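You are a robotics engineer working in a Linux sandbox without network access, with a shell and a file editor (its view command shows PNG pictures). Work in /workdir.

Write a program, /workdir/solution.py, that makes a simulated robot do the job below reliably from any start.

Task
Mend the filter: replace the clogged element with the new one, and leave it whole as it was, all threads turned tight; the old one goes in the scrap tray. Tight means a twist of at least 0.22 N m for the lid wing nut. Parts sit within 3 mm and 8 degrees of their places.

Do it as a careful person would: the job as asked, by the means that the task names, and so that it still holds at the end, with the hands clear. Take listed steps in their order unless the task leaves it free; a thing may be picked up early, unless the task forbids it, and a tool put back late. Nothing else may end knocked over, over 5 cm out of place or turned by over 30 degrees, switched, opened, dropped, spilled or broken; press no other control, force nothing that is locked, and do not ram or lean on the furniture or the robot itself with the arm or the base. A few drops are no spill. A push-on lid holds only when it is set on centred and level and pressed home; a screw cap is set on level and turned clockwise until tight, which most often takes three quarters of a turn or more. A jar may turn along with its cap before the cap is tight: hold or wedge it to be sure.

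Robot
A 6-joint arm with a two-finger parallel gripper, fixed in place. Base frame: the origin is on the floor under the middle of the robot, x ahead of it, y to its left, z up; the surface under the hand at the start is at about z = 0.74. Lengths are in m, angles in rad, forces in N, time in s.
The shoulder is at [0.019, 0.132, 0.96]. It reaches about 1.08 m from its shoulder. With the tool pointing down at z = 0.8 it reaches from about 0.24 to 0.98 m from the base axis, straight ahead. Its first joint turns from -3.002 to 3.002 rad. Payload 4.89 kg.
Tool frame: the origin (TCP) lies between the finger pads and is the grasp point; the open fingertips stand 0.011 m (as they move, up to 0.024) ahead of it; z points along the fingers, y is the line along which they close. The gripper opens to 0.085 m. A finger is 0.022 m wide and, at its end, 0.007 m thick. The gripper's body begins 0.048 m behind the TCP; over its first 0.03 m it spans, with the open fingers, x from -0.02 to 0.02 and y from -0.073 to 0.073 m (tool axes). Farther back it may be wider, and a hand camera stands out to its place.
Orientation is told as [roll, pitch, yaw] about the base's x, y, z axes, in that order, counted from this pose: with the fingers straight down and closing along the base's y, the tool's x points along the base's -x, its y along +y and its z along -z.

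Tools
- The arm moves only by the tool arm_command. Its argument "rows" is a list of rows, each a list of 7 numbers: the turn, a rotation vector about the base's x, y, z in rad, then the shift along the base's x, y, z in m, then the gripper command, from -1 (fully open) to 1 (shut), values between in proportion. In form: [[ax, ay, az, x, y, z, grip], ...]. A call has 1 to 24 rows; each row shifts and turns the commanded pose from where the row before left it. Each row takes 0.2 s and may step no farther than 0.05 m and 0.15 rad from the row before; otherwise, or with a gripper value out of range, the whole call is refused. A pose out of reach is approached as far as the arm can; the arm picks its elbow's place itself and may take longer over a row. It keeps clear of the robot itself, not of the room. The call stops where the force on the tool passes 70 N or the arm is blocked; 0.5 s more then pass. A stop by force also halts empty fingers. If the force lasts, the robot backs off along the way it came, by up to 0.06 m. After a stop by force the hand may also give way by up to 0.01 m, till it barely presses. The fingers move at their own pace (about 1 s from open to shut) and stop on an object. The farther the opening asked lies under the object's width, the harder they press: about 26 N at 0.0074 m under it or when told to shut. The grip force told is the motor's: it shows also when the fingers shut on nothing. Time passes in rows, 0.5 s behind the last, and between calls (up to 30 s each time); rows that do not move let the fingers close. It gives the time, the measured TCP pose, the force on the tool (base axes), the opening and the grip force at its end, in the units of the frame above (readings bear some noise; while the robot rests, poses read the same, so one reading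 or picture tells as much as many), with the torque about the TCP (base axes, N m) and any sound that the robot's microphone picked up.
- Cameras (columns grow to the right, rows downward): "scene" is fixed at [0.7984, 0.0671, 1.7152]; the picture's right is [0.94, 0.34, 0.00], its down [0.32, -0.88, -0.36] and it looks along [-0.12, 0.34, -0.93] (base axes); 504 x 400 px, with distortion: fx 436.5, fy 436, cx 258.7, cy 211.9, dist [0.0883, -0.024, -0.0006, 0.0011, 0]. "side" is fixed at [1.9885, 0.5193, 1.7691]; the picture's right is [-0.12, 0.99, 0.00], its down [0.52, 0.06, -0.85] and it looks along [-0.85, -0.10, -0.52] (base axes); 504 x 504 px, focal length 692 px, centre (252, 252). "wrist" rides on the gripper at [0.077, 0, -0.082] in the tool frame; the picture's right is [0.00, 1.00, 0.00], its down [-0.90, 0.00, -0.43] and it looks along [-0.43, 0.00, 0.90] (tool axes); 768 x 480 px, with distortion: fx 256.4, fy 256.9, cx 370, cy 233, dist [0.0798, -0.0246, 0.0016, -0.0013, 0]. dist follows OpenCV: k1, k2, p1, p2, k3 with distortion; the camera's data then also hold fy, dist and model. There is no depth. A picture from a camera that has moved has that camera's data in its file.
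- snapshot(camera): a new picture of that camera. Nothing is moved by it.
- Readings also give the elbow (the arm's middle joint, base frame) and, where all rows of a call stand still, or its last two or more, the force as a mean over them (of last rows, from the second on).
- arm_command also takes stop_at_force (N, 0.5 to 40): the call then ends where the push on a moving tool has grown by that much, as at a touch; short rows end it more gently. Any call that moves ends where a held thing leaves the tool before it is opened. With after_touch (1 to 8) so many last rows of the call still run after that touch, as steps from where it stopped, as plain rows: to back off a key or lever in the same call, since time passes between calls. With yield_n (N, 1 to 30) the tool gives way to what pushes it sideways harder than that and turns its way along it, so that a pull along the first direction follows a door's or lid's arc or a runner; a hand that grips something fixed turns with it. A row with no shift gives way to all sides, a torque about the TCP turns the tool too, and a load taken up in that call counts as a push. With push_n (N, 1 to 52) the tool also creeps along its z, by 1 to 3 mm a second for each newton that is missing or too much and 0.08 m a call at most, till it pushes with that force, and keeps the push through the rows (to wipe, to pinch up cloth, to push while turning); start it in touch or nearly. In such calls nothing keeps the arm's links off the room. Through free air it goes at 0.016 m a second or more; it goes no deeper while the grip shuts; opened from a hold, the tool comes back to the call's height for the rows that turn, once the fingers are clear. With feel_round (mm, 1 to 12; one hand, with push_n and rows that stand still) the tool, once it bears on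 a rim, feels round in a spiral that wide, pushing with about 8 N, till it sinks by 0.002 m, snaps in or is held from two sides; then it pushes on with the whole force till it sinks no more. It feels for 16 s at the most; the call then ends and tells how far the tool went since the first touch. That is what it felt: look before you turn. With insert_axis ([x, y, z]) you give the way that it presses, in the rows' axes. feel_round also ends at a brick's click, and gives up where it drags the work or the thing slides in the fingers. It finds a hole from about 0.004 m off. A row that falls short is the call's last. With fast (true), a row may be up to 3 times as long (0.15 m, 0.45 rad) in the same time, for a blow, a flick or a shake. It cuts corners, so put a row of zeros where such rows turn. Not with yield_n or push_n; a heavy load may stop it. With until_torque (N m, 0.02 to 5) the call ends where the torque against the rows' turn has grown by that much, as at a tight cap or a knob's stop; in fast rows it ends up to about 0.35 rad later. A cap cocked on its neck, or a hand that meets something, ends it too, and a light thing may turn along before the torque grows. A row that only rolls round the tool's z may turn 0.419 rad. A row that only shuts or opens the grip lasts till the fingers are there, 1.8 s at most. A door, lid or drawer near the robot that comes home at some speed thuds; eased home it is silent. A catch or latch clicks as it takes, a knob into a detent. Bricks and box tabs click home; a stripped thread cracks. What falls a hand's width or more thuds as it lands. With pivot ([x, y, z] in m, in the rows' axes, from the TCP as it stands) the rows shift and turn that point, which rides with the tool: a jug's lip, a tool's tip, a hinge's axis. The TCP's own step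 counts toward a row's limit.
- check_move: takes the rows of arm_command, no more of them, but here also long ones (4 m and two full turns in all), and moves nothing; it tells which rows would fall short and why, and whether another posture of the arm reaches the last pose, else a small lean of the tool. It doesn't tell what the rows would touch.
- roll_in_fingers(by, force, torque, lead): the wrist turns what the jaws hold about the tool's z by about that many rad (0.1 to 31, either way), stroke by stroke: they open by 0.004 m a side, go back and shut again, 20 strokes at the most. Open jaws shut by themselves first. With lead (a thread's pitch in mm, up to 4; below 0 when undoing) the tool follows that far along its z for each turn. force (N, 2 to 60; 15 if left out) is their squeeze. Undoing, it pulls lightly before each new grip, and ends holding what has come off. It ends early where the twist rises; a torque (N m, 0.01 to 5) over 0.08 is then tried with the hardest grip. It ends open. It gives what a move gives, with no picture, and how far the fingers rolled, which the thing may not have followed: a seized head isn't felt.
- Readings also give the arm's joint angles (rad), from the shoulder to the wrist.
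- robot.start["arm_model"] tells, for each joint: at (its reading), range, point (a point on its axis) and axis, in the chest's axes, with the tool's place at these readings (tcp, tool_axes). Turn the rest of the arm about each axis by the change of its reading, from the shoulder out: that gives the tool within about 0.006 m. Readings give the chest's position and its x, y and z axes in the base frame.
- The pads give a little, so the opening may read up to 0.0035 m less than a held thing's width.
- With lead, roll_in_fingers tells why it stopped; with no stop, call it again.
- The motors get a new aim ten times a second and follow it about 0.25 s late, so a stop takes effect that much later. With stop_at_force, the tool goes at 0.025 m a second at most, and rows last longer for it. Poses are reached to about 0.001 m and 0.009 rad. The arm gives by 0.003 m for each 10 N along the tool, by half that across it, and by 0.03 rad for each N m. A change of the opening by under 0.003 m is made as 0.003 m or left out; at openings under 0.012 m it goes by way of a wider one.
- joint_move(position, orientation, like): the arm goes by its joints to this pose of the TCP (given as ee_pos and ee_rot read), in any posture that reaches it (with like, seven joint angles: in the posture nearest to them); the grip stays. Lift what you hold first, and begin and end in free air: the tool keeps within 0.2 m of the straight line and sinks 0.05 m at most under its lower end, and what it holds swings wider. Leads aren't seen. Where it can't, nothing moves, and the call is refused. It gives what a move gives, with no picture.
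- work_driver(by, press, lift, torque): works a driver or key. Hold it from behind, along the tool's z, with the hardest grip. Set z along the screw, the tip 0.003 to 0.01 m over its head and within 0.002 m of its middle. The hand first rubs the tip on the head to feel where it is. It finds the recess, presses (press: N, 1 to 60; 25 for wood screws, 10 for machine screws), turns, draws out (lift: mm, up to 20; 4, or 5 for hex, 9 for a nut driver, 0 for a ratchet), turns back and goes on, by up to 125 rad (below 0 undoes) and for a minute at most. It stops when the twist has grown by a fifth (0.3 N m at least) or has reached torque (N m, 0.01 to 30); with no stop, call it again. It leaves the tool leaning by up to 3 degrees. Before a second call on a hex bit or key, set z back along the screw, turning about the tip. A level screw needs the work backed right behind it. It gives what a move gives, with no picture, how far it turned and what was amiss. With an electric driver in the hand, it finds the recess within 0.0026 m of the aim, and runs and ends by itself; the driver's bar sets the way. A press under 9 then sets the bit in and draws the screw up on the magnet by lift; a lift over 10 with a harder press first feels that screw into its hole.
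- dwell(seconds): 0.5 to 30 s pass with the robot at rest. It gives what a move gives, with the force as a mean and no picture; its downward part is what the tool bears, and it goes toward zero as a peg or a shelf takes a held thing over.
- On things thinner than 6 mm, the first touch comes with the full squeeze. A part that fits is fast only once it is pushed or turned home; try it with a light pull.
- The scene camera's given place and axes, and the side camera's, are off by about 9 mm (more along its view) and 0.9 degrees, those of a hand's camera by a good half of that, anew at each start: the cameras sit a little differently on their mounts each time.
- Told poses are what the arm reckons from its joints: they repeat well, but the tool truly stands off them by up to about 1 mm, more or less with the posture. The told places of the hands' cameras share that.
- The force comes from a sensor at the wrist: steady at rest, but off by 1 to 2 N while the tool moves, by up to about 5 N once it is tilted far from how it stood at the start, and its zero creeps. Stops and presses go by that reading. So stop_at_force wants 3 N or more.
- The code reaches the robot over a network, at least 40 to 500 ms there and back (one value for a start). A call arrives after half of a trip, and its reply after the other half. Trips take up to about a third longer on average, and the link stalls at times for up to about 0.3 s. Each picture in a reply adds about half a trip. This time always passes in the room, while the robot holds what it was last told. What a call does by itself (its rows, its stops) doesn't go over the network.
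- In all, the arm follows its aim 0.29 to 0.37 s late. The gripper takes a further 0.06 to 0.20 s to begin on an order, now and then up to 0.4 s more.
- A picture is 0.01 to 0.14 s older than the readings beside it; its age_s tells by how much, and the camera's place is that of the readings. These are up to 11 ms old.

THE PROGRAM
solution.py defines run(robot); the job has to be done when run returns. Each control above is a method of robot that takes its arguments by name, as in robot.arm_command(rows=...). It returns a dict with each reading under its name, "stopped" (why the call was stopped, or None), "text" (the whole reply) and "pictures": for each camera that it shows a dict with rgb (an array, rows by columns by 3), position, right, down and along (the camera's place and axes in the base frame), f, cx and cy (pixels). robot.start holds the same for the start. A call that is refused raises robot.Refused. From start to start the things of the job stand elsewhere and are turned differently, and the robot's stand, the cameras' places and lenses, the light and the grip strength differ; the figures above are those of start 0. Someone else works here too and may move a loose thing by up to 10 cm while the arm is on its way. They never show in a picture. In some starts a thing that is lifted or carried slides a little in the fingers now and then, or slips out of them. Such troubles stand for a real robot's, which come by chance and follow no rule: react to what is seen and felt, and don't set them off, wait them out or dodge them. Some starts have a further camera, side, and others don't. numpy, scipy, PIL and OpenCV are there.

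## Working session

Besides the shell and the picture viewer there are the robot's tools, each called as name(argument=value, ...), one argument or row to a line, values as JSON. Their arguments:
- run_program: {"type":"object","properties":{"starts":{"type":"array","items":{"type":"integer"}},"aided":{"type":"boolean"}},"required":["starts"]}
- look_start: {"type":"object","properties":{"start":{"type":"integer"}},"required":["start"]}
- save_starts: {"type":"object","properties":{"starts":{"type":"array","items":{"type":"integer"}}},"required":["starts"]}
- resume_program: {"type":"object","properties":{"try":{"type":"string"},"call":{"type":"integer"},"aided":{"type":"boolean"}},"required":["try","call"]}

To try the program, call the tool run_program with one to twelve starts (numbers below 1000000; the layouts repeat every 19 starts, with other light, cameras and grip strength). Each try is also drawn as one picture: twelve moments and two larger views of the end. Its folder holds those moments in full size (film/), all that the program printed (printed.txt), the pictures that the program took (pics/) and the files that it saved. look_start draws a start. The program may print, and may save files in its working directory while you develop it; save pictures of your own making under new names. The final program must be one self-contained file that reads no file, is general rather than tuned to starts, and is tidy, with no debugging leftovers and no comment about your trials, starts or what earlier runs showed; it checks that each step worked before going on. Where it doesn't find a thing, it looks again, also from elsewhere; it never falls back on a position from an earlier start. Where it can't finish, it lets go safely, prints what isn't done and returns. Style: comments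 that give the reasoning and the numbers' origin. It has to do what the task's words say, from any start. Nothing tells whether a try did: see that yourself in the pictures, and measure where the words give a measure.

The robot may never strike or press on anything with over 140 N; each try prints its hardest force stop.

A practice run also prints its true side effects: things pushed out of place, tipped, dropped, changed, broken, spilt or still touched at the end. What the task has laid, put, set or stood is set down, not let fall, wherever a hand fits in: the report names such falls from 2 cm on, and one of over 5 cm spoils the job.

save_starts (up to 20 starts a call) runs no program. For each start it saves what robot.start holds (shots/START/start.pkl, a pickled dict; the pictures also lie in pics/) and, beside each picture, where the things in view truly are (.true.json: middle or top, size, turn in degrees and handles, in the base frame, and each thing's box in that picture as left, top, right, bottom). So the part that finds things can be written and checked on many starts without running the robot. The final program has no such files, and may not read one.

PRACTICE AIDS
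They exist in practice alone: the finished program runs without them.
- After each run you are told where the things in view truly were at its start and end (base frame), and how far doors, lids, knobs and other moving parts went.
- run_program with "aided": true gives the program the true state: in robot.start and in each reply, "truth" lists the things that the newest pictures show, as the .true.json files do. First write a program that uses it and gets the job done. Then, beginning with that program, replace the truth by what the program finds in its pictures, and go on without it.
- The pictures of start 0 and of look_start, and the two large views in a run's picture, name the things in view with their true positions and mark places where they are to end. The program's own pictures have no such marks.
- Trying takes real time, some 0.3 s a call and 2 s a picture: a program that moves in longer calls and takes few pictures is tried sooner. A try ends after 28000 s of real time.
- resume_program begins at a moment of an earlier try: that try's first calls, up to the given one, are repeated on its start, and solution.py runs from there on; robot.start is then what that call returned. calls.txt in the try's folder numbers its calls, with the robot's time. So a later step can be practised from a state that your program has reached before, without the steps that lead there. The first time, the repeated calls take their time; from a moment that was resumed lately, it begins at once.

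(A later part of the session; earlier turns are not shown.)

```bash
cd /workdir && sed -n 471,930p solution.py
```

```text
    def __init__(self, views, centre, z):
        self.z, self.grid = z, plane_grid(centre, self.RADIUS, self.CELL, z)
        grains, plain, glare = [], False, 0
        for view in views:
            uv, seen = view.project(self.grid), seen_cells(view, self.grid)
            brown = seen & (sample(sum(paint_maps(view).values()), uv) < 0.5)
            light = sample(np.log(cv2.GaussianBlur(view.rgb.mean(-1, dtype=np.float32), (0, 0), 0.7) + 6), uv)
            grain = ndimage.gaussian_filter(light, 0.6) - ndimage.gaussian_filter(light, 1.5)
            # Only the sign counts, so that one strong edge can't outvote the grain.
            grains.append(np.sign(grain) * ndimage.binary_erosion(brown, iterations=2))
            plain, glare = plain | brown, glare + seen * sample(paint_maps(view)['glare'], uv)
        power = sum(g * g for g in grains)
        alike, most = (ndimage.gaussian_filter(x ** 2 - power, 6) for x in (sum(grains), sum(map(abs, grains))))
        alike /= most + 2
        patches, _ = ndimage.label(ndimage.binary_opening(plain & (alike > 0.13), iterations=5))
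        largest = patches == np.bincount(patches[patches > 0], minlength=2).argmax()
        top = np.zeros(plain.shape, np.uint8)
        if largest.any():
            cv2.fillConvexPoly(top, cv2.convexHull(np.argwhere(largest)[:, ::-1].astype(np.int32)), 1)
        # The smoothing lets the bench seem up to 15 mm larger than it is.
        self.inland = ndimage.distance_transform_edt(np.pad(top, 1))[1:-1, 1:-1] * self.CELL - 15 * MM
        taken = ndimage.binary_opening(~plain | (alike < 0.06) | (glare > 0.3 * len(views)))
        self.room = ndimage.distance_transform_edt(~taken) * self.CELL

    def at(self, layer, points):
        cells = (np.asarray(points)[..., 1::-1] - self.grid[0, 0, 1::-1]) / self.CELL
        return ndimage.map_coordinates(layer, cells.reshape(-1, 2).T, order=1).reshape(cells.shape[:-1])


def find_leaflet(cloud, centre, z):
    """The leaflet, which leans on its stand behind the filter, as solids; none if there isn't one.

    Its print gives most of the cloud's points above the bench, all in one steep plane. The sheet is
    A3 (420 by 297 mm); where its ends weren't seen, it is taken to reach as far as it could.
    """
    points = cloud[(cloud[:, 2] > z + 0.02) & (length(cloud - centre) < 0.65)]
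    on = np.zeros(len(points), bool)
    for trio in np.random.default_rng(0).integers(max(len(points), 1), size=(400 * (len(points) > 30), 3)):
        a, b, c = points[trio]
        normal = unit(np.cross(b - a, c - a))
        near = abs((points - a) @ normal) < 3 * MM
        if 0.1 < abs(normal[2]) < 0.8 and near.sum() > on.sum():
            on = near
    if on.sum() < 30:
        return []
    middle = points[on].mean(0)
    normal = np.linalg.svd(points[on] - middle, full_matrices=False)[2][2]
    normal *= np.sign(normal[2])
    right = unit(np.cross(Z, normal))
    up = np.cross(normal, right)
    sheet = pose(middle - up * (middle[2] - z) / up[2])
    sheet[:3, :3] = np.c_[right, up, normal]
    low, high = np.percentile((points[on] - middle) @ right, (1, 99)) / MM
    span = (min(low - 15, high - 410), max(high + 15, low + 410))
    foot = pose(sheet[:3, 3], heading(right) * Z)
    return (placed(sheet, [box(span, (0, 300), (-12, 0), sharp=False)])
            + placed(foot, [box(span, (12, 195), (0, 20), sharp=False), box(span, (120, 195), (0, 220), sharp=False)]))


# ----------------------------------------------------------------------------- finding things

class Hold(NamedTuple):
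    """A way to take a part, in the part's frame; lengths in mm.

    The hand may pitch about the line on which it closes, since that leaves the pads flat on the part.
    15 and 30 degrees reach far or hemmed-in parts. 62 degrees suit a lying one: the hand leans 28
    degrees to take it, which its camera just allows, and 62 degrees the other way to stand it up.
    Where there is no room for that lean, 90 degrees take a lying part from straight above.
    """
    width: float
    at: tuple                   # the point between the pads
    depth: float                # how far the fingertips reach past that point
    turn: tuple = (0, 0, 0)     # of the hand, from pointing down the part's axis and closing along its y
    pitches: tuple = (0, 15, -15, 30, -30, 62, -62, 90, -90)


class Kind(NamedTuple):
    """A kind of part. Its origin is the middle of its underside, z its axis."""
    name: str
    shape: list
    height: float
    radius: float       # half its greatest width
    period: float       # it looks the same after this turn about its axis; 0 if it is round
    lying: tuple = ()   # the tilts about its x at which it rests when it has fallen over
    rock: float = 0     # from this tilt it rocks back onto its foot
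    draw: float = 0     # how far it has to be lifted to be out of its seat
    play: float = 0     # how far it can be off its seat's middle
    keyed: bool = False     # whether its seat fixes its turn
    faint: bool = False     # whether, when it lies, its outline is too faint to be followed in one picture
    holds: tuple = ()       # the first is the one it is fitted with

    @property
    def foot(self):
        """The radius on which it stands."""
        return self.holds[0].width / 2 * MM

    def middle(self, T):
        return carry(T, Z * self.height / 2)

    def levelled(self, T, like):
        """The pose T, but with the height and tilt of the pose like."""
        middle = self.middle(like)
        return shifted(turned(like, Z * turn_between(like, T)[2], middle), (self.middle(T) - middle) * (1, 1, 0))

    def spins(self):
        """Turns from which to begin a fit, since one that begins 4 mm off at the rim may stick."""
        return np.array([0, 1, -1]) * 4.5 * MM / self.radius if self.period else [0]

    def rests(self, propped=False):
        """Its poses at rest, in a frame on the support under its middle. Propped up, it may lean any way."""
        spins = [pose(turn=a * Z) for a in np.arange(0, self.period or 0.1, PI / 12)]
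        poses, tilts = [] if propped else spins, np.arange(1, 7) * PI / 6 if propped else self.lying
        for tilt, spin in itertools.product(tilts, spins[::3] if propped else spins[:1]):
            T = pose(turn=tilt * X) @ spin @ pose(-self.height / 2 * Z)
            T[2, 3] -= lowest(placed(T, self.shape))
            poses = poses + [pose(turn=a * Z) @ T for a in np.arange(0, 2 * PI, PI / 12)]
        return poses


def pixel_grid(low, high, stride):
    return np.stack(np.meshgrid(*(np.arange(a, b, stride) for a, b in zip(low, high))), -1).astype(float)


def clue_maps(view, shape, others):
    """The picture's maps of a shape's paints, less what the hand and known things account for."""
    paints = {s.paint for s in shape} - {'any'}
    known = view.hand + list(others)
    uv = pixel_grid((0.5, 0.5), view.size, 2)
    _, index = cast(known, view.eye, view.rays(uv.reshape(-1, 2)))
    alike = np.array([s.paint in paints | {'any', ''} for s in known] + [False])[index].reshape(uv.shape[:2])
    free = ~cv2.resize(ndimage.binary_dilation(alike).astype(np.uint8), tuple(view.size)).astype(bool)
    return {paint: paint_maps(view)[paint] * free for paint in paints}, free


def match(view, clues, solids, play=0):
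    """How well the solids' paints agree with the picture, at the best shift of up to play metres.

    The score is the mean of the right paint inside their outline, less that in a band around it.
    Up to 70 % of the inside may be washed out by glare, which counts neither for nor against.
    Gives the score and the pixel shift.
    """
    corners = view.project(skin(solids, 1.0))
    extent = np.ptp(corners, axis=0).max()
    if extent > 900 or not view.inside(corners.mean(0)):
        return -1, np.zeros(2)
    stride = max(1.0, extent / 50)
    band = max(2, round(0.1 * extent / stride))
    low, high = corners.min(0) - band * stride, corners.max(0) + band * stride
    uv = pixel_grid(low, high, stride)
    index = cast(solids + view.hand, view.eye, view.rays(uv.reshape(-1, 2)))[1].reshape(uv.shape[:2])
    painted = np.array([s.paint for s in solids] + ['any'] * (len(view.hand) + 1))[index]
    around = ndimage.binary_dilation((index >= 0) & (index < len(solids)), iterations=band) & (index < 0)
    cells = int(play * view.focal[0] / length(solids[0].frame[:3, 3] - view.eye) / stride)
    wide = uv[0, 0] + stride * (pixel_grid((0, 0), np.add(uv.shape[1::-1], 2 * cells), 1) - cells)
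    shown, glare, sums = view.inside(wide), sample(paint_maps(view)['glare'], wide), 0
    for paint, clue in clues.items():
        seen, within = sample(clue, wide), (painted == paint) / ((painted != 'any').sum() + 1)
        terms = (seen, within), (glare * (1 - seen), within), (seen, around / (around.sum() + 1))
        sums = sums + np.array([cv2.matchTemplate(np.float32(image * shown), np.float32(weights), cv2.TM_CCORR)
                                for image, weights in terms])
    right, washed, beside = sums
    _, best, _, at = cv2.minMaxLoc(right / np.maximum(1 - washed, 0.3) - beside)
    return best, (np.array(at) - cells) * stride


RESTING = (10 * MM, 10 * MM, 0.3 * MM, 0.002, 0.002, 0.3)      # the slack of a part that stands on something
PROPPED = (10 * MM, 10 * MM, 10 * MM, 0.2, 0.2, 0.2)           # and of one that leans on something
ALL_SPINS = np.arange(0, PI, PI / 12)


def blobs(views, clues, paint, size, centre, radius, z):
    """The middles of the clearest spots of a paint, about size in radius, on the level z."""
    cell = max(size / 6, 2 * MM)
    grid = plane_grid(centre, radius + size, cell, z)
    sums, counts = 0, 0.5
    for view, (maps, free) in zip(views, clues):
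        uv = view.project(grid)
        seen = view.inside(uv) * sample(free.astype(np.float32), uv)
        sums, counts = sums + seen * sample(maps[paint], uv), counts + seen
    spot = np.subtract(*(ndimage.gaussian_filter(sums / counts, s * size / cell) for s in (0.4, 1.1)))
    peaks = (spot == ndimage.maximum_filter(spot, int(size / cell) | 1)) & (spot > 0.02)
    peaks &= length(grid[..., :2] - centre[:2]) < radius
    return grid[peaks][np.argsort(-spot[peaks])[:6]]


def search(kind, views, others, centre, radius, z, propped=False):
    """Poses in which the pictures show a part resting at the height z near centre, the best first.

    Each comes with its colour score and the share of its edges that are borne out.
    """
    size = max(kind.radius, kind.height / 2)
    clues = [clue_maps(view, kind.shape, others) for view in views]
    seeds = []
    for paint in sorted(clues[0][0]):
        level = max((s for s in kind.shape if s.paint == paint), key=lambda s: s.half.prod()).frame[2, 3]
        for seed in blobs(views, clues, paint, kind.radius, centre, radius, z + level):
            if all(length((seed - other)[:2]) > kind.radius for other, _ in seeds):
                seeds.append((seed, paint))

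    def judge(T):
        good = [k for k, view in enumerate(views) if view.sees(kind.middle(T)[None], others, 10)[0]]
        scores = [match(views[k], clues[k][0], placed(T, kind.shape), size / 8)[0] for k in good]
        return sum(scores) / max(len(good), 1), [views[k] for k in good]

    found, slack = [], PROPPED if propped else RESTING
    for seed, paint in seeds:
        # The picture that shows the spot most plainly proposes two poses for each tilt.
        plain = [view.share(maps[paint], plane_grid(seed, kind.radius / 2, kind.radius / 8, seed[2]))
                 * view.inside(view.project(seed), 40) / length(view.eye - seed) ** 0.5
                 for view, (maps, _) in zip(views, clues)]
        view, (maps, free), tries = views[np.argmax(plain)], clues[np.argmax(plain)], {}
        # Beside glare the spot may be a mere corner of the part, whose middle is then farther off.
        washed = paint_maps(view)['glare'] * (1 - maps[paint]) * free
        play = size * (2 if view.share(washed, plane_grid(seed, size, size / 4, seed[2])) > 0.05 else 1)
        for rest in kind.rests(propped):
            T = pose((*seed[:2], z)) @ rest
            score, shift = match(view, maps, placed(T, kind.shape), play)
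            middle = kind.middle(T)
            ray = view.rays(view.project(middle) + shift)[0]
            T = shifted(T, view.eye + ray * (middle[2] - view.eye[2]) / ray[2] - middle)
            tries.setdefault(round(T[2, 2], 2), []).append((score, T))
        guesses = [(*judge(T), T) for alike in tries.values()
                   for score, T in sorted(alike, key=lambda t: -t[0])[:2] if score > 0.1]
        for score, good, T in sorted(guesses, key=lambda guess: -guess[0])[:4]:
            if score > 0.05:
                # Glare can hide some of the paint and so put the guess off; a wider fit makes up for that.
                fits = [fit_edges(kind.shape, U, good, others, slack)
                        for U in (T, fit_edges(kind.shape, T, good, others, slack, reach=14)[0])]
                fitted, support = max(fits, key=lambda fit: fit[1])
                found.append((fitted if propped else kind.levelled(fitted, T), judge(fitted)[0], support))
    return sorted(found, key=lambda f: -f[1] - f[2])


def upright(T):
    return T[2, 2] > np.cos(0.3)


def stack(*layers):
    return [s for T, shape in layers for s in placed(T, shape)]


# Seats, in the housing's frame; the spring's is in the element's.
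STUDS = [pose((58 * MM * i, 0, 136 * MM)) for i in BOTH]
LID_SEAT, ELEMENT_SEAT, SPRING_SEAT = pose(100 * MM * Z), pose(12 * MM * Z), pose(108 * MM * Z)
TRAY_FLOOR = pose(4 * MM * Z)

# The first holds keep the fingertips 1.5 mm or more above what the part stands on, or above the bowl's
# rim. A wing nut is held by its hub with the wings between the pads, or else by the wings' tips. Fallen
# over, it rests on the side of its hub, or on the hub's edge and those tips, which leaves the fingers
# less depth. The tilts to rock from are 12 degrees short of those at which the parts topple.
BY_TIPS = PI / 2 * Z
KINDS = dict(
    closed=Kind('filter', HOUSING + placed(LID_SEAT, LID), 158 * MM, 70 * MM, PI),
    housing=Kind('housing', HOUSING, 150 * MM, 70 * MM, PI),
    tray=Kind('scrap tray', TRAY, 35 * MM, 75 * MM, PI),
    lid=Kind('lid', LID, 58 * MM, 69 * MM, PI, draw=51 * MM, play=1 * MM, keyed=True,
             holds=(Hold(68, (0, 0, 22), 12.4),)),
    nut=Kind('wing nut', NUT, 21 * MM, 20 * MM, PI, lying=(PI / 2, np.radians(119)), rock=np.radians(28),
             draw=15 * MM, play=0.05 * MM,
             holds=(Hold(16.5, (0, 0, 10), 8), Hold(39.5, (0, 0, 16), 7, BY_TIPS, (0, 15, -15, 30, -30)),
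                    Hold(39.5, (0, 0, 12), 5.5, BY_TIPS, (90,)), Hold(39.5, (0, 0, 8.5), 1.7, BY_TIPS, (90,)),
                    Hold(39.5, (0, 0, 12), 4, BY_TIPS, (120, -120)))),
    spring=Kind('spring', SPRING, 13 * MM, 10.5 * MM, 0, lying=(PI / 2,), rock=np.radians(42),
                draw=4 * MM, play=2 * MM, faint=True,
                holds=(Hold(21, (0, 0, 10), 8.3, pitches=(0, 15, -15, 30, -30, 62, 90)),)),
    old=Kind('clogged element', element('dark', 'any'), 112 * MM, 24.6 * MM, 0, lying=(PI / 2,), rock=np.radians(10),
             draw=88 * MM, play=2 * MM, holds=(Hold(49.3, (0, 0, 102), 10),)))
KINDS['new'] = KINDS['old']._replace(name='new element', shape=element('yellow', 'steel'))


# ----------------------------------------------------------------------------- the arm

DOWN = pose(turn=PI * Y)    # the tool's axes with the fingers straight down, at yaw 0
STILL = np.zeros(6)
# Steps of a row, which may be 50 mm at most: in free air, near things, and where a touch is expected.
BRISK, GUARDED, CREEP = 35 * MM, 20 * MM, 2 * MM


class Setback(Exception):
    """An attempt has failed. After a fresh look it can be made again."""


class Unfinished(Exception):
    """The job can't go on."""


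def tool_pose(at, yaw, lean=(0, 0, 0)):
    return pose(at, lean) @ pose(turn=yaw * Z) @ DOWN


def backed(T, by):
    """The tool's pose drawn back along its own axis."""
    return T @ pose(-by * Z)


def lean_and_yaw(T):
    lean = unit(np.cross(-Z, T[:3, 2])) * np.arccos(np.clip(-T[2, 2], -1, 1))
    return lean, heading((pose(turn=-lean) @ T @ DOWN)[:3, 0])


def line(A, B, pace, roll=0.0):
    """Tool poses from A to B, one for each row. Of the ways round it takes the one nearest to roll."""
    (lean_a, yaw_a), (lean_b, yaw_b) = lean_and_yaw(A), lean_and_yaw(B)
    shift, lean, roll = B[:3, 3] - A[:3, 3], lean_b - lean_a, roll + wrap(yaw_b - yaw_a - roll)
    rows = int(max(length(shift) / pace, (abs(roll) + length(lean)) / 0.14)) + 1    # a row may turn 0.15 rad
    return [tool_pose(A[:3, 3] + t * shift, yaw_a + t * roll, lean_a + t * lean) for t in np.linspace(0, 1, rows + 1)]


class Linkage:
    """The arm's six joints, to tell beforehand what it can reach and where its links will be."""

    def __init__(self, start):
        model, chest = start['arm_model'], pose(start['chest position'])
        chest[:3, :3] = np.transpose(start['chest axes'])
        self.real = [i for i, (low, high) in enumerate(model['range']) if high > low]
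        self.home, self.range = np.array(model['at'])[self.real], np.array(model['range'])[self.real]
        self.points = carry(chest, model['point'])[self.real]
        self.axes = unit(np.array(model['axis'])[self.real] @ chest[:3, :3].T)
        self.tool = chest @ pose(model['tcp'], Rotation.from_matrix(np.transpose(model['tool_axes'])).as_rotvec())
        # Rows of spheres stand for the links. The upper arm's housings are 0.12 m thick, the other
        # links 0.09 m; 0.01 m more allows for the model's own error.
        shoulder, elbow, wrist, middle, last = self.points[1:]
        upper = elbow + self.axes[1] * ((shoulder - elbow) @ self.axes[1])
        centre = middle + self.axes[4] * ((last - middle) @ self.axes[4])
        links = [(1, shoulder, upper, 0.07), (2, elbow, wrist, 0.055), (3, wrist, middle, 0.055),
                 (4, middle, centre, 0.055), (5, centre, last, 0.055)]
        self.links = [(joint, np.linspace(a, b, 12), radius) for joint, a, b, radius in links]

    def motions(self, joints):
        """For each posture and each joint, how the link behind it has moved since the start."""
        T, motions = np.eye(4), []
        for point, axis, turn in zip(self.points, self.axes, (joints - self.home).T):
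            step = np.tile(np.eye(4), (len(joints), 1, 1))
            step[:, :3, :3] = Rotation.from_rotvec(np.outer(turn, axis)).as_matrix()
            step[:, :3, 3] = point - step[:, :3, :3] @ point
            T = T @ step
            motions.append(T)
        return np.stack(motions, 1)

    def spheres(self, joints):
        motions = self.motions(joints)
        return np.vstack([np.c_[carry(m[joint], points), np.full(len(points), radius)]
                          for m in motions for joint, points, radius in self.links])

    def solve(self, goals, joints=None, spare=0.12):
        """The joints for each tool pose, and whether it is reached with spare rad left at each joint.

        Without joints to begin from, the posture is that of the start, swung round to the goal.
        """
        goals, free = np.array(goals), joints is None
        if free:
            joints = np.tile(self.home, (len(goals), 1))
            swing = wrap(heading((goals[:, :3, 3] - self.points[0]).T) - heading(self.tool[:3, 3] - self.points[0]))
            joints[:, 0] += swing
            joints[:, 5] += swing + lean_and_yaw(self.tool)[1] - np.array([lean_and_yaw(T)[1] for T in goals])
        for _ in range(14):
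            motions = self.motions(joints)
            tool = motions[:, -1] @ self.tool
            axes, points = (np.einsum('njab,jb->nja', motions[..., :3, :3], v) for v in (self.axes, self.points))
            points += motions[..., :3, 3]
            J = np.concatenate([np.cross(axes, tool[:, None, :3, 3] - points), axes], -1)
            turn = Rotation.from_matrix(goals[:, :3, :3] @ tool[:, :3, :3].transpose(0, 2, 1)).as_rotvec()
            miss = np.c_[goals[:, :3, 3] - tool[:, :3, 3], turn]
            step = np.linalg.solve(J @ J.transpose(0, 2, 1) + 1e-4 * np.eye(6), J @ miss[..., None])[..., 0]
            joints = joints + step / np.maximum(1, abs(step).max(1, keepdims=True) / 0.4)
        if free:
            joints[:, 5] = wrap(joints[:, 5])
        inside = ((joints > self.range[:, 0] + spare) & (joints < self.range[:, 1] - spare)).all(1)
        # With the elbow or the wrist nearly straight, the arm follows its aim badly.
        bent = (joints[:, 2] > 3 * spare) & (np.sin(joints[:, 4]) > 3 * spare)
        # Below the shoulder, the wrist meets the robot's stand up to 0.27 m from the base's axis.
        outside = np.maximum(points[:, 3:5, 2] - self.points[1, 2] + 0.02, length(points[:, 3:5, :2]) - 0.27)
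        # Swung to the left by 0.5 rad and leaning back by 0.33 rad, the arm meets the robot's body.
        ahead = (joints[:, 0] < 0.5 - spare) | (joints[:, 1] > 1.5 * spare - 0.4)
        return joints, (length(miss) < 1 * MM) & inside & bent & ahead & (outside.min(1) > spare / 4)


class Arm:
    """The robot's controls. Each move is reckoned from the measured pose, so errors don't add up."""

    def __init__(self, robot):
        self.robot, self.reading, self.linkage = robot, robot.start, Linkage(robot.start)
        self.opening = self.width       # the opening asked for, 0 to squeeze
        self.held_width = 0
        self.mount = np.eye(4)

    @property
    def T(self):
        return pose(self.reading['ee_pos'], Rotation.from_euler('xyz', self.reading['ee_rot']).as_rotvec()) @ DOWN

    @property
    def joints(self):
        return np.array(self.reading['joint angles'])[self.linkage.real]

    @property
    def width(self):
        return self.reading['width']

    @property
    def lift_force(self):
        return self.reading['contact_force'][2]

    @property
    def twist(self):
        """The torque with which a held thing resists a clockwise turn."""
        return self.reading['moment'][2]

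    def view(self, picture, mount=None):
        return View(picture, mount, placed(self.T, fingers(self.width) + knuckles(self.width)))

    def look(self):
        return self.view(self.robot.snapshot(camera='wrist')['pictures']['wrist'], self.mount)

    def send(self, steps, **options):
        """Runs rows of a turn and a shift each. Tells whether the stop set by the options ended them.

        The fingers are told to shut while they hold a part, so they close further if it is lost.
        """
        grip = np.clip(1 - 2 * self.opening / 0.085, -1, 1)
        for first in range(0, len(steps), 24):
            rows = [np.append(step, grip).tolist() for step in steps[first:first + 24]]
            self.reading = self.robot.arm_command(rows=rows, **options)
            stopped = self.reading['stopped']
            if self.held_width and (self.width < 0.7 * self.held_width or 'left the tool' in (stopped or '')):
                self.held_width = 0
                raise Setback('a part slipped out of the fingers')
            if stopped and not options:
                raise Setback('the arm was stopped: ' + stopped)
            if stopped:
                return True
        return False

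    def follow(self, poses, **options):
        """The last row stands still, so that the reading and a picture find the arm at rest."""
        steps = [np.r_[turn_between(A, B), B[:3, 3] - A[:3, 3]] for A, B in zip(poses, poses[1:])]
        stopped = self.send(steps + [STILL], **options)
        if not stopped and length(self.T[:3, 3] - poses[-1][:3, 3]) > 10 * MM:
            raise Setback('the arm fell short of a pose')
        return stopped

    def go(self, T, pace=BRISK):
        self.follow(line(self.T, T, pace))

    def retreat(self, by):
        """Draws back along the tool's axis by so much, or as far as the arm can."""
        poses = [backed(self.T, way) for way in np.linspace(0, by, 9)]
        _, fine = self.linkage.solve(poses[1:], np.tile(self.joints, (8, 1)), spare=0.08)
        self.go(poses[np.cumprod(fine).sum()], GUARDED)

    def ease(self, T, force, creep=0.0):
        """Goes to T unless it touches something first, and tells whether it did.

        The last creep metres go at 10 mm/s: the arm stops 0.3 s late, and each mm of that adds 2.5 N.
        """
        way = self.T[:3, 3] - T[:3, 3]
        near = shifted(T, unit(way) * min(creep, length(way)))
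        return self.follow(line(self.T, near, GUARDED) + line(near, T, CREEP)[1:], stop_at_force=force)

    def shift(self, by):
```

```bash
cd /workdir && sed -n 931,1390p solution.py
```

```text
        """A small step from the present aim, which keeps whatever strain there is."""
        self.send([np.r_[0, 0, 0, by], STILL, STILL])

    def roll(self, by, pace=0.4, **options):
        """Turns about the vertical, anticlockwise as seen from above, as far as the last joint can.

        Beyond that the other joints would try to make up the turn, and drag the work along.
        """
        by = np.clip(by, *(self.joints[5] - self.linkage.range[5, ::-1] + (0.1, -0.1)))
        rows = int(np.ceil(abs(by) / pace))
        return self.send([np.r_[Z * by / max(rows, 1), 0, 0, 0]] * rows, **options)

    def grip(self, opening):
        self.opening, self.held_width = opening, 0
        self.send([STILL])


# ----------------------------------------------------------------------------- what is where

class Part:
    """A thing of the job. If it is on another part or in the hand, it moves with that."""

    def __init__(self, kind):
        self.kind, self.on, self.local = kind, None, np.eye(4)

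    def put(self, T, on=None):
        self.on, self.local = on, T if on is None else inverse(on.T) @ T

    @property
    def T(self):
        return self.local if self.on is None else self.on.T @ self.local

    @property
    def middle(self):
        return self.kind.middle(self.T)

    @property
    def floor(self):
        """The height of what it rests on."""
        return self.T[2, 3] if upright(self.T) else lowest(placed(self.T, self.kind.shape))


def spheres_of(solids, step, radius):
    points = skin(solids, step)
    return np.c_[points, np.full(len(points), radius)]


def moved_spheres(poses, spheres):
    return np.vstack([np.c_[carry(T, spheres[:, :3]), spheres[:, 3]] for T in poses])


def hand_spheres(width):
    """The hand's surface: the fingers finely, the rest coarsely and with 4 mm to spare."""
    return np.vstack([spheres_of(fingers(width), 6 * MM, 0), spheres_of(knuckles(width) + WRIST, 16 * MM, 4 * MM)])


def gaps(solids, spheres, limit=0.04):
    """Each solid's distance from the nearest of the spheres (x, y, z, radius), up to the limit."""
    found = []
    for s in solids:
        reach = abs(s.frame[:3, :3]) @ s.half + limit
        near = spheres[spheres[:, 2] - spheres[:, 3] < s.frame[2, 3] + reach[2]]
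        near = near[(abs(near[:, :3] - s.frame[:3, 3]) < reach + near[:, 3:]).all(1)]
        found.append((distance([s], near[:, :3]) - near[:, 3]).min(initial=limit))
    return np.array(found + [limit])


def crowding(solids, spheres):
    """0 if the spheres have 15 mm of room all round, more as they have less, endless if they touch."""
    room = gaps(solids, spheres)
    return np.inf if room.min() < 0.5 * MM else (np.maximum(1 - room / (15 * MM), 0) ** 2).sum()


def dazzled(kind, T, views):
    """Whether glare washes out a third or more of a part's place in one of the pictures."""
    points = skin(placed(T, kind.shape), 5 * MM)
    return any(view.share(paint_maps(view)['glare'], points) > 0.3 for view in views)


class Scene:
    """What is known of the bench and the things on it. A part that is held or lost isn't listed."""

    def __init__(self):
        self.z, self.parts, self.leaflet = BENCH_HEIGHT, [], []

    def add(self, part, T, on=None):
        self.drop(part)
        self.parts.append(part)
        part.put(T, on)

    def drop(self, part):
        self.parts = [other for other in self.parts if other is not part]

    def solids(self, without=None):
        kept = [part for part in self.parts if part is not without]
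        return self.leaflet + [s for part in kept if part.on is None or part.on in kept
                               for s in placed(part.T, part.kind.shape)]

    def whole(self, part):
        """The part's kind, with what sits on it. That has play of its own, so its edges don't count."""
        paints = {s.paint for s in part.kind.shape}
        riders = [s._replace(sharp=False, paint=s.paint if s.paint in paints else 'any')
                  for other in self.parts if other.on is part for s in placed(other.local, other.kind.shape)]
        return part.kind._replace(shape=part.kind.shape + riders)

    def colour(self, part, T, view):
        shape = self.whole(part).shape
        return match(view, clue_maps(view, shape, self.solids(part))[0], placed(T, shape), 2 * MM)[0]

    def measure(self, part, views, spins=None):
        """The part's pose as the pictures show it, a few mm from where it is thought to be, and how surely.

        A part that is there has a third or more of its edges borne out, bare bench a quarter at most.
        Its colour has to agree too, except in a seat, where too little of it may show.
        """
        shape, others = self.whole(part).shape, self.solids(part)
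        slack = (part.kind.play,) * 2 + RESTING[2:] if part.on else RESTING
        fits = [fit_edges(shape, turned(part.T, spin * Z, part.middle), views, others, slack)
                for spin in (part.kind.spins() if spins is None else spins)]
        T, support = fit_edges(shape, max(fits, key=lambda fit: fit[1])[0], views, others, slack)
        there = support > 0.3 and (bool(part.on) or any(support + self.colour(part, T, view) > 0.65 for view in views))
        return part.kind.levelled(T, part.T), support * there

    def track(self, part, views, spins=None):
        """Whether the pictures show the part where it is thought to be; if so, its pose is set right."""
        T, sureness = self.measure(part, views, spins)
        if sureness:
            part.put(T, part.on)
        return sureness > 0

    def candidates(self, part, views, places, propped=False):
        """Likely poses of a part, the best first. places are (centre, radius, height) to look in.

        A part in plain view scores 1.1 or more for colour and edges together, other things 0.6 at most.
        0.8 allows for shade, 0.65 for glare.
        """
        kind, others = self.whole(part), self.solids(part)
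        found = [(colour + support, T) for place in places
                 for T, colour, support in search(kind, views, others, *place, propped)
                 if colour + support > (0.65 if dazzled(kind, T, views) else 0.8)
                 and distance(others, skin(placed(T, kind.shape), 0.01)).min() > -3 * MM]
        poses = []
        for _, T in sorted(found, key=lambda f: -f[0]):
            if all(length(carry(T, Z * kind.height) - carry(U, Z * kind.height)) > 6 * MM for U in poses):
                poses.append(T)
        # Of the two ways round that look alike, the one it had before keeps its riders where they are.
        return [T @ pose(turn=kind.period * Z) if upright(T) and T[:3, 0] @ part.T[:3, 0] < 0 else T for T in poses]


# ----------------------------------------------------------------------------- handling parts

FLATTEST = np.radians(65)     # the hand's greatest lean near the bench: beyond it the wrist touches


class Grip(NamedTuple):
    tool: np.ndarray    # the tool's pose in the part's frame
    width: float
    opening: float      # of the fingers on the way in and out
    exact: bool         # whether it keeps the part as it is, or may jostle it
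    working: bool       # whether the part can be fitted with it
    raising: bool       # whether it can be stood up with it


PLAYS = (20 * MM, 0), (9 * MM, 0.6)     # how much wider than the part the fingers open, and the cost of that


def lift_for(part, T, width, opening):
    """How far a leaning hand at T has to be raised for its fingers to clear what the part rests on."""
    return max(0, part.floor + 0.8 * MM - lowest(placed(T, fingers(width) + fingers(opening))))


def exact_grips(part):
    """The ways to take a part by its holds as it stands or lies, each with its cost."""
    kind = part.kind
    for hold, spin in itertools.product(kind.holds, np.arange(0, 2 * PI, kind.period or PI / 12)):
        width = hold.width * MM
        for pitch, (play, cost) in itertools.product(np.radians(hold.pitches), PLAYS):
            G = (pose(turn=spin * Z) @ pose(np.array(hold.at) * MM, hold.turn) @ pose(turn=pitch * Y) @ DOWN
                 @ pose((hold.depth * MM - tip_reach(width)) * Z))
            T, opening = part.T @ G, min(width + play, 0.085)
            if -T[2, 2] > np.cos(0.7) and (lift := lift_for(part, T, width, opening)) < 5 * MM:
                working, raising = hold is kind.holds[0] and pitch == 0, abs(pitch) - kind.rock < FLATTEST
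                cost += 0 if working else 1.5 + 1.5 * pitch ** 2 + 2 * abs(T[2, 1]) + 100 * lift
                yield cost, Grip(inverse(part.T) @ shifted(T, lift * Z), width, opening, True, working, raising)


def rough_grips(part, aside):
    """Grips across a part from all sides, so far beside its middle; good only for moving it into the open."""
    outline = skin(placed(part.T, part.kind.shape), 8 * MM)
    leans = [0 * X] + [lean * (np.cos(a) * X + np.sin(a) * Y) for lean in (0.25, 0.5, 0.75)
                       for a in np.arange(0, 2 * PI, PI / 8)]
    for lean, yaw, (play, cost) in itertools.product(leans, np.arange(0, 2 * PI, PI / 8), PLAYS):
        T = tool_pose(part.middle, yaw, lean)
        across = (outline - part.middle) @ T[:3, 1]
        width, opening = np.ptp(across), np.ptp(across) + play
        if opening < 0.085:
            T = T @ pose((aside, across.max() - width / 2, 8 * MM - tip_reach(width)))
            T = shifted(T, lift_for(part, T, width, opening) * Z)
            # Both fingertips have to come below the part's middle.
            if max(lowest([finger]) for finger in placed(T, fingers(width)[::2])) < part.middle[2] - 2 * MM:
                cost += 2 * length(lean) + 3 * abs(T[2, 1])
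                yield cost, Grip(inverse(part.T) @ T, width, opening, False, False, False)


def apart(A, B):
    """How far two poses differ; a turn counts as the way it moves a point 30 mm out."""
    return length(A[:3, 3] - B[:3, 3]) + 30 * MM * length(turn_between(A, B))


class Handler:
    """Finds parts, takes them and puts them down, keeping the hand and the arm clear of the rest."""
    ROOM = 12 * MM      # kept on the way from place to place
    HOVER = 55 * MM     # from this far off, a held part goes in under guard

    def __init__(self, robot):
        self.arm, self.scene = Arm(robot), Scene()
        self.bench = None
        self.held = self.grip = None
        self.vouched = set()    # parts that were searched for and proved to be in their places

    # ------------------------------------------------------------------------- planning

    def load_spheres(self):
        return spheres_of(placed(self.held.local, self.held.kind.shape), 8 * MM, 0) if self.held else np.zeros((0, 4))

    def route(self, goal):
        """The lowest clear way to a tool pose, as three legs: up, across and down. None if there is none."""
        arm, solids = self.arm, self.scene.solids()
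        (target,), (reached,) = arm.linkage.solve([goal])
        roll = (target - arm.joints) @ (1, 0, 0, 0, 0, -1)
        spheres = np.vstack([hand_spheres(max(arm.width, arm.opening)), self.load_spheres()])

        def room(poses, first, last):
            joints, fine = arm.linkage.solve(poses, np.linspace(first, last, len(poses)), spare=0.03)
            swept = np.vstack([moved_spheres(poses, spheres), arm.linkage.spheres(joints)])
            over_bench = (swept[:, 2] - swept[:, 3]).min() - self.scene.z
            return min(gaps(solids, swept).min(), over_bench) if fine.all() else -1

        if not reached or room([goal], target, target) < 1 * MM:
            return None
        # Where the way begins or ends close to something, it must at least come no closer.
        needs = [min(self.ROOM, room([T], q, q) - 1 * MM) for T, q in ((arm.T, arm.joints), (goal, target))]
        # Far out the arm can't rise much. Then the way across slopes, or else the other two legs slant inward.
        for slant in (0, 0.3, 1):
            A, B = arm.T, goal
            for z in np.arange(max(A[2, 3], B[2, 3]), self.scene.z + 0.55, 0.02):
                higher = [shifted(T, (Z - slant * unit(T[:3, 3] * (1, 1, 0))) * (z - T[2, 3])) for T in (A, B)]
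                _, fine = arm.linkage.solve(higher, np.array([arm.joints, target]), spare=0.1)
                A, B = np.where(fine[:, None, None], higher, (A, B))
                if (room(line(A, B, 15 * MM, roll), arm.joints, target) >= self.ROOM
                        and room(line(arm.T, A, 15 * MM), arm.joints, arm.joints) >= needs[0]
                        and room(line(B, goal, 15 * MM), target, target) >= needs[1]):
                    return line(arm.T, A, BRISK), line(A, B, BRISK, roll), line(B, goal, BRISK)
        return None

    def travel(self, goals):
        """Goes to the first of the goals to which there is a way."""
        legs = next(filter(None, map(self.route, goals)), None)
        if not legs:
            raise Setback('there is no clear way for the arm')
        for leg in legs:
            # One call for each leg, since the arm cuts the corners within a call.
            if apart(leg[0], leg[-1]) > 1 * MM or len(leg) > 2:
                self.arm.follow(leg)

    def choose(self, options, spheres, solids, wrist=None):
        """Of (cost, result, tool poses) options, the total cost and result of the best that the arm can do.

        spheres gives the hand's spheres for a result. wrist is the wanted angle of the last joint.
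        Costs are on the scale of crowding, where 1 stands for one thing all but touched.
        """
        linkage, best = self.arm.linkage, (np.inf, None)
        if not options:
            return best
        poses = np.array([option[2] for option in options])
        joints, reached = (x.reshape(poses.shape[:2] + x.shape[1:]) for x in linkage.solve(poses.reshape(-1, 4, 4)))
        turn = abs(joints[:, 0, 5] - (self.arm.joints[5] / 2 if wrist is None else wrist))
        stretch = np.maximum(0.9 - joints[:, 0, 2], 0)
        costs = np.array([option[0] for option in options]) + turn * (0.02 if wrist is None else 0.3) + 2 * stretch
        for i in np.argsort(costs):
            if reached[i].all() and costs[i] < best[0]:
                swept = np.vstack([moved_spheres(poses[i], spheres(options[i][1])), linkage.spheres(joints[i])])
                cost = costs[i] + crowding(solids, swept)
                if cost < best[0] and (swept[:, 2] - swept[:, 3]).min() > self.scene.z - 1 * MM:
                    best = cost, options[i][1]
        return best

    def choose_grip(self, part, grips, wrist=None, blocked=()):
        """The best of the grips, or None. blocked are tool poses on the way to which the hand met something."""
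        options = [(cost + 2 * sum(apart(part.T @ grip.tool, T) < 5 * MM for T in blocked), grip,
                    [backed(part.T @ grip.tool, by) for by in (0, 20 * MM, 50 * MM)]) for cost, grip in grips]
        return self.choose(options, lambda grip: hand_spheres(grip.opening), self.scene.solids(), wrist)[1]

    def choose_spin(self, T, spins, solids, load, wrist=None):
        """The best way round for the held part to stand at T, with room to let go, as a cost and a pose."""
        spheres, options = np.vstack([hand_spheres(self.grip.opening), load]), []
        for spin in spins:
            spun = turned(T, spin * Z, self.held.kind.middle(T))
            tool = self.over(spun, 0)
            options.append((0, spun, [tool, shifted(tool, self.HOVER * Z), backed(tool, 0.06)]))
        return self.choose(options, lambda _: spheres, solids, wrist)

    def choose_spot(self, barred):
        """Where on the bench to put the held part: close by, well inland, and with room round it.

        It is stood up if the grip allows that, or else laid where the next grip will allow it. If it was
        found leaning on something, there may be no such place; then it is left to settle anywhere.
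        """
        part, bench = self.held, self.bench
        solids, load, probe = self.scene.solids() + barred, self.load_spheres(), Part(part.kind)
        as_held = shifted(part.T, -np.r_[part.middle[:2], part.floor])
        ways = [(np.eye(4), not self.grip.working)] * int(self.grip.raising) + [(as_held, True), (as_held, False)]
        spots = bench.grid[::8, ::8].reshape(-1, 3)
        size = (part.kind.radius + part.kind.foot) / 2
        room = np.minimum(bench.at(bench.room, spots) + 0.01, distance(solids, spots + 0.02 * Z)) - size
        inland = bench.at(bench.inland, spots) - part.kind.radius
        costs = (2 * length((spots - part.middle)[:, :2])
                 + 25 * np.maximum(0.04 - room, 0) + 20 * np.maximum(0.06 - inland, 0))
        order = [i for i in np.argsort(costs) if min(room[i], inland[i]) > 5 * MM]
        for rest, regrip in ways:
            choices, barren = [], []
            for i in order:
                if len(choices) > 20 or any(cost < costs[i] for cost, _ in choices):
                    break
                if any(length(spots[i] - other) < 0.035 for other in barren):
                    continue
                cost, T = self.choose_spin(shifted(rest, spots[i]), np.arange(0, 2 * PI, PI / 8), solids, load)
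                if T is not None and regrip:
                    probe.put(T)
                    better = [(c, grip) for c, grip in exact_grips(probe)
                              if (grip.working if upright(T) else grip.raising)]
                    T = T if self.choose_grip(probe, better) else None
                if T is None:
                    barren.append(spots[i])
                else:
                    choices.append((cost + costs[i], T))
            if choices:
                return min(choices, key=lambda choice: choice[0])[1]
        raise Unfinished(f'there is no room for the {part.kind.name} on the bench')

    # ------------------------------------------------------------------------- looking

    def look(self):
        """A picture. If it shows that the held part has slid in the fingers, that is noted."""
        view, part = self.arm.look(), self.held
        if part:
            # The pads leave it free to slide along the tool's x and z and to turn about y and z.
            T, slack = part.T, (3 * MM, 0.5 * MM, 3 * MM, 0.01, 0.08, 0.1)
            for reach in (10, 6):
                T, support = fit_edges(part.kind.shape, T, [view], [], slack, self.arm.T[:3, :3], reach)
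            # One picture only tells motion across the line of sight, and that to about 2 mm (four pixels).
            before, after = (carry(U, skin(part.kind.shape, 0.02)) for U in (part.T, T))
            if length(np.cross(after - before, unit(before - view.eye))).mean() > 2.5 * MM and support > 0.4:
                part.put(T, self.arm)
                self.grip = self.grip._replace(tool=inverse(part.local), working=False)
            view.hand += placed(part.T, part.kind.shape)
        return view

    def vantages(self, point, height, turn, pitch=0.0):
        """Tool poses over a point, and then ever farther from that. turn counts from the arm's heading."""
        hanging = self.held.local[2, 3] if self.held else 0
        offsets = itertools.product((0, 0.04, 0.08, 0.14, 0.22), (0, 0.05, 0.1, 0.18, 0.3, 0.45))
        for up, back in sorted(offsets, key=sum):
            at = np.r_[point[:2] - back * unit(point[:2]), self.scene.z + height + up + hanging]
            yaw = self.arm.linkage.solve([tool_pose(at, heading(at))])[0][0, 0] + turn
            yield pose(at, yaw * Z) @ pose(turn=pitch * Y) @ DOWN

    def look_from(self, point, height, turn, pitch=0.0):
        self.travel(self.vantages(point, height, turn, pitch))
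        return self.look()

    def confirm(self, part, views):
        """Whether a part is where it was thought to be. If not, its pose is new and the hand may have moved."""
        before = part.T
        if part.on and not self.confirm(part.on, views):
            return False
        if part.kind.faint and not upright(before) and self.scene.colour(part, before, views[-1]) > 0.4:
            return True
        if self.scene.track(part, views):
            return apart(before, part.T) < 5 * MM
        if part not in self.vouched:
            self.find(part, dazzled(part.kind, part.T, views[-1:]))
            return False
        return True

    def places(self, part, centre):
        """Where near centre a part may have come to rest, as (centre, radius, height).

        The radius takes in the 0.1 m by which someone may move it, and the roll of one that fell.
        """
        return [(centre, 0.17, self.scene.z)]

    def seats(self, part):
        """Seats into which a part may have fallen, as (pose, what that is on)."""
        return []

    def sightings(self, part, centre):
        """Looks round a place from three sides, and yields (pose, what it is on) for the part.

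        The surest come first, and those in which it leans on something only after all others.
        """
        scene, bench = self.scene, self.bench
        views = [self.look_from(centre, 0.21, turn) for turn in (-2, 0, 2)]
        for propped in (False, True):
            # Beside the bench there are shadows and fittings enough to resemble a part in some pose.
            loose = [(T, None) for T in scene.candidates(part, views, self.places(part, centre), propped)
                     if not propped or bench.at(bench.inland, T[:3, 3]) > 0]
            found = []
            for T, on in ([] if propped else self.seats(part)) + loose[:3]:
                scene.add(part, T, on)
                found.append((*scene.measure(part, views, ALL_SPINS if on and not part.kind.keyed else None), on))
                scene.drop(part)
            yield from [(T, on) for T, sureness, on in sorted(found, key=lambda f: -f[1]) if sureness][:3]

    def find(self, part, in_glare=False):
        """Looks for a part round the place where it was last known, and then in wider rings.

        If it turns out not to have moved, it is vouched for: one poor view of it doesn't count again.
        So is one whose place lies in glare, if it is nowhere else near by; touch will then tell.
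        """
        scene, before, was_on, last = self.scene, part.T, part.on, part.middle
        rings = [last + r * np.array([np.cos(a), np.sin(a), 0])
                 for r, n in ((0.17, 6), (0.36, 10)) for a in np.arange(n) * 2 * PI / n]
        scene.drop(part)
        self.vouched.discard(part)
        for centre in [last] + [c for c in rings if self.bench.at(self.bench.inland, c) > 0]:
            if not any(map(self.route, self.vantages(centre, 0.21, -2))):
                continue
            for T, on in self.sightings(part, centre):
                scene.add(part, T, on)
                height = part.middle[2] - scene.z + part.kind.height / 2 + 0.07
                if scene.track(part, [self.look_from(part.middle, height, turn) for turn in (1, -1)]):
                    if length((before - part.T)[:3, 3]) < 4 * MM:
                        self.vouched.add(part)
                    return
                scene.drop(part)
            if in_glare:
                scene.add(part, before, was_on)
                self.vouched.add(part)
                return
        raise Unfinished(f'the {part.kind.name} is nowhere to be seen')

    # ------------------------------------------------------------------------- taking and putting

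    def clear_of(self, part):
        """How far back from its grip the hand has its fingertips 10 mm clear of the part."""
        outline = carry(inverse(self.grip.tool), skin(part.kind.shape, 0.02))
        return tip_reach(self.grip.opening) - outline[:, 2].min() + 10 * MM

    def reach(self, part, wrist=None):
        """Brings the open fingers round a part.

        Someone may move it at any moment, so it is looked at from above, from close by and once more
        when the fingers are round it, and the approach begins afresh if it has moved. For a part that
        is to be turned, wrist is the wanted angle of the last joint.
        """
        arm, blocked = self.arm, []
        for _ in range(8):
            grips = [(cost, grip) for cost, grip in exact_grips(part) if grip.working or wrist is None]
            grip = self.choose_grip(part, grips, wrist, blocked)
```

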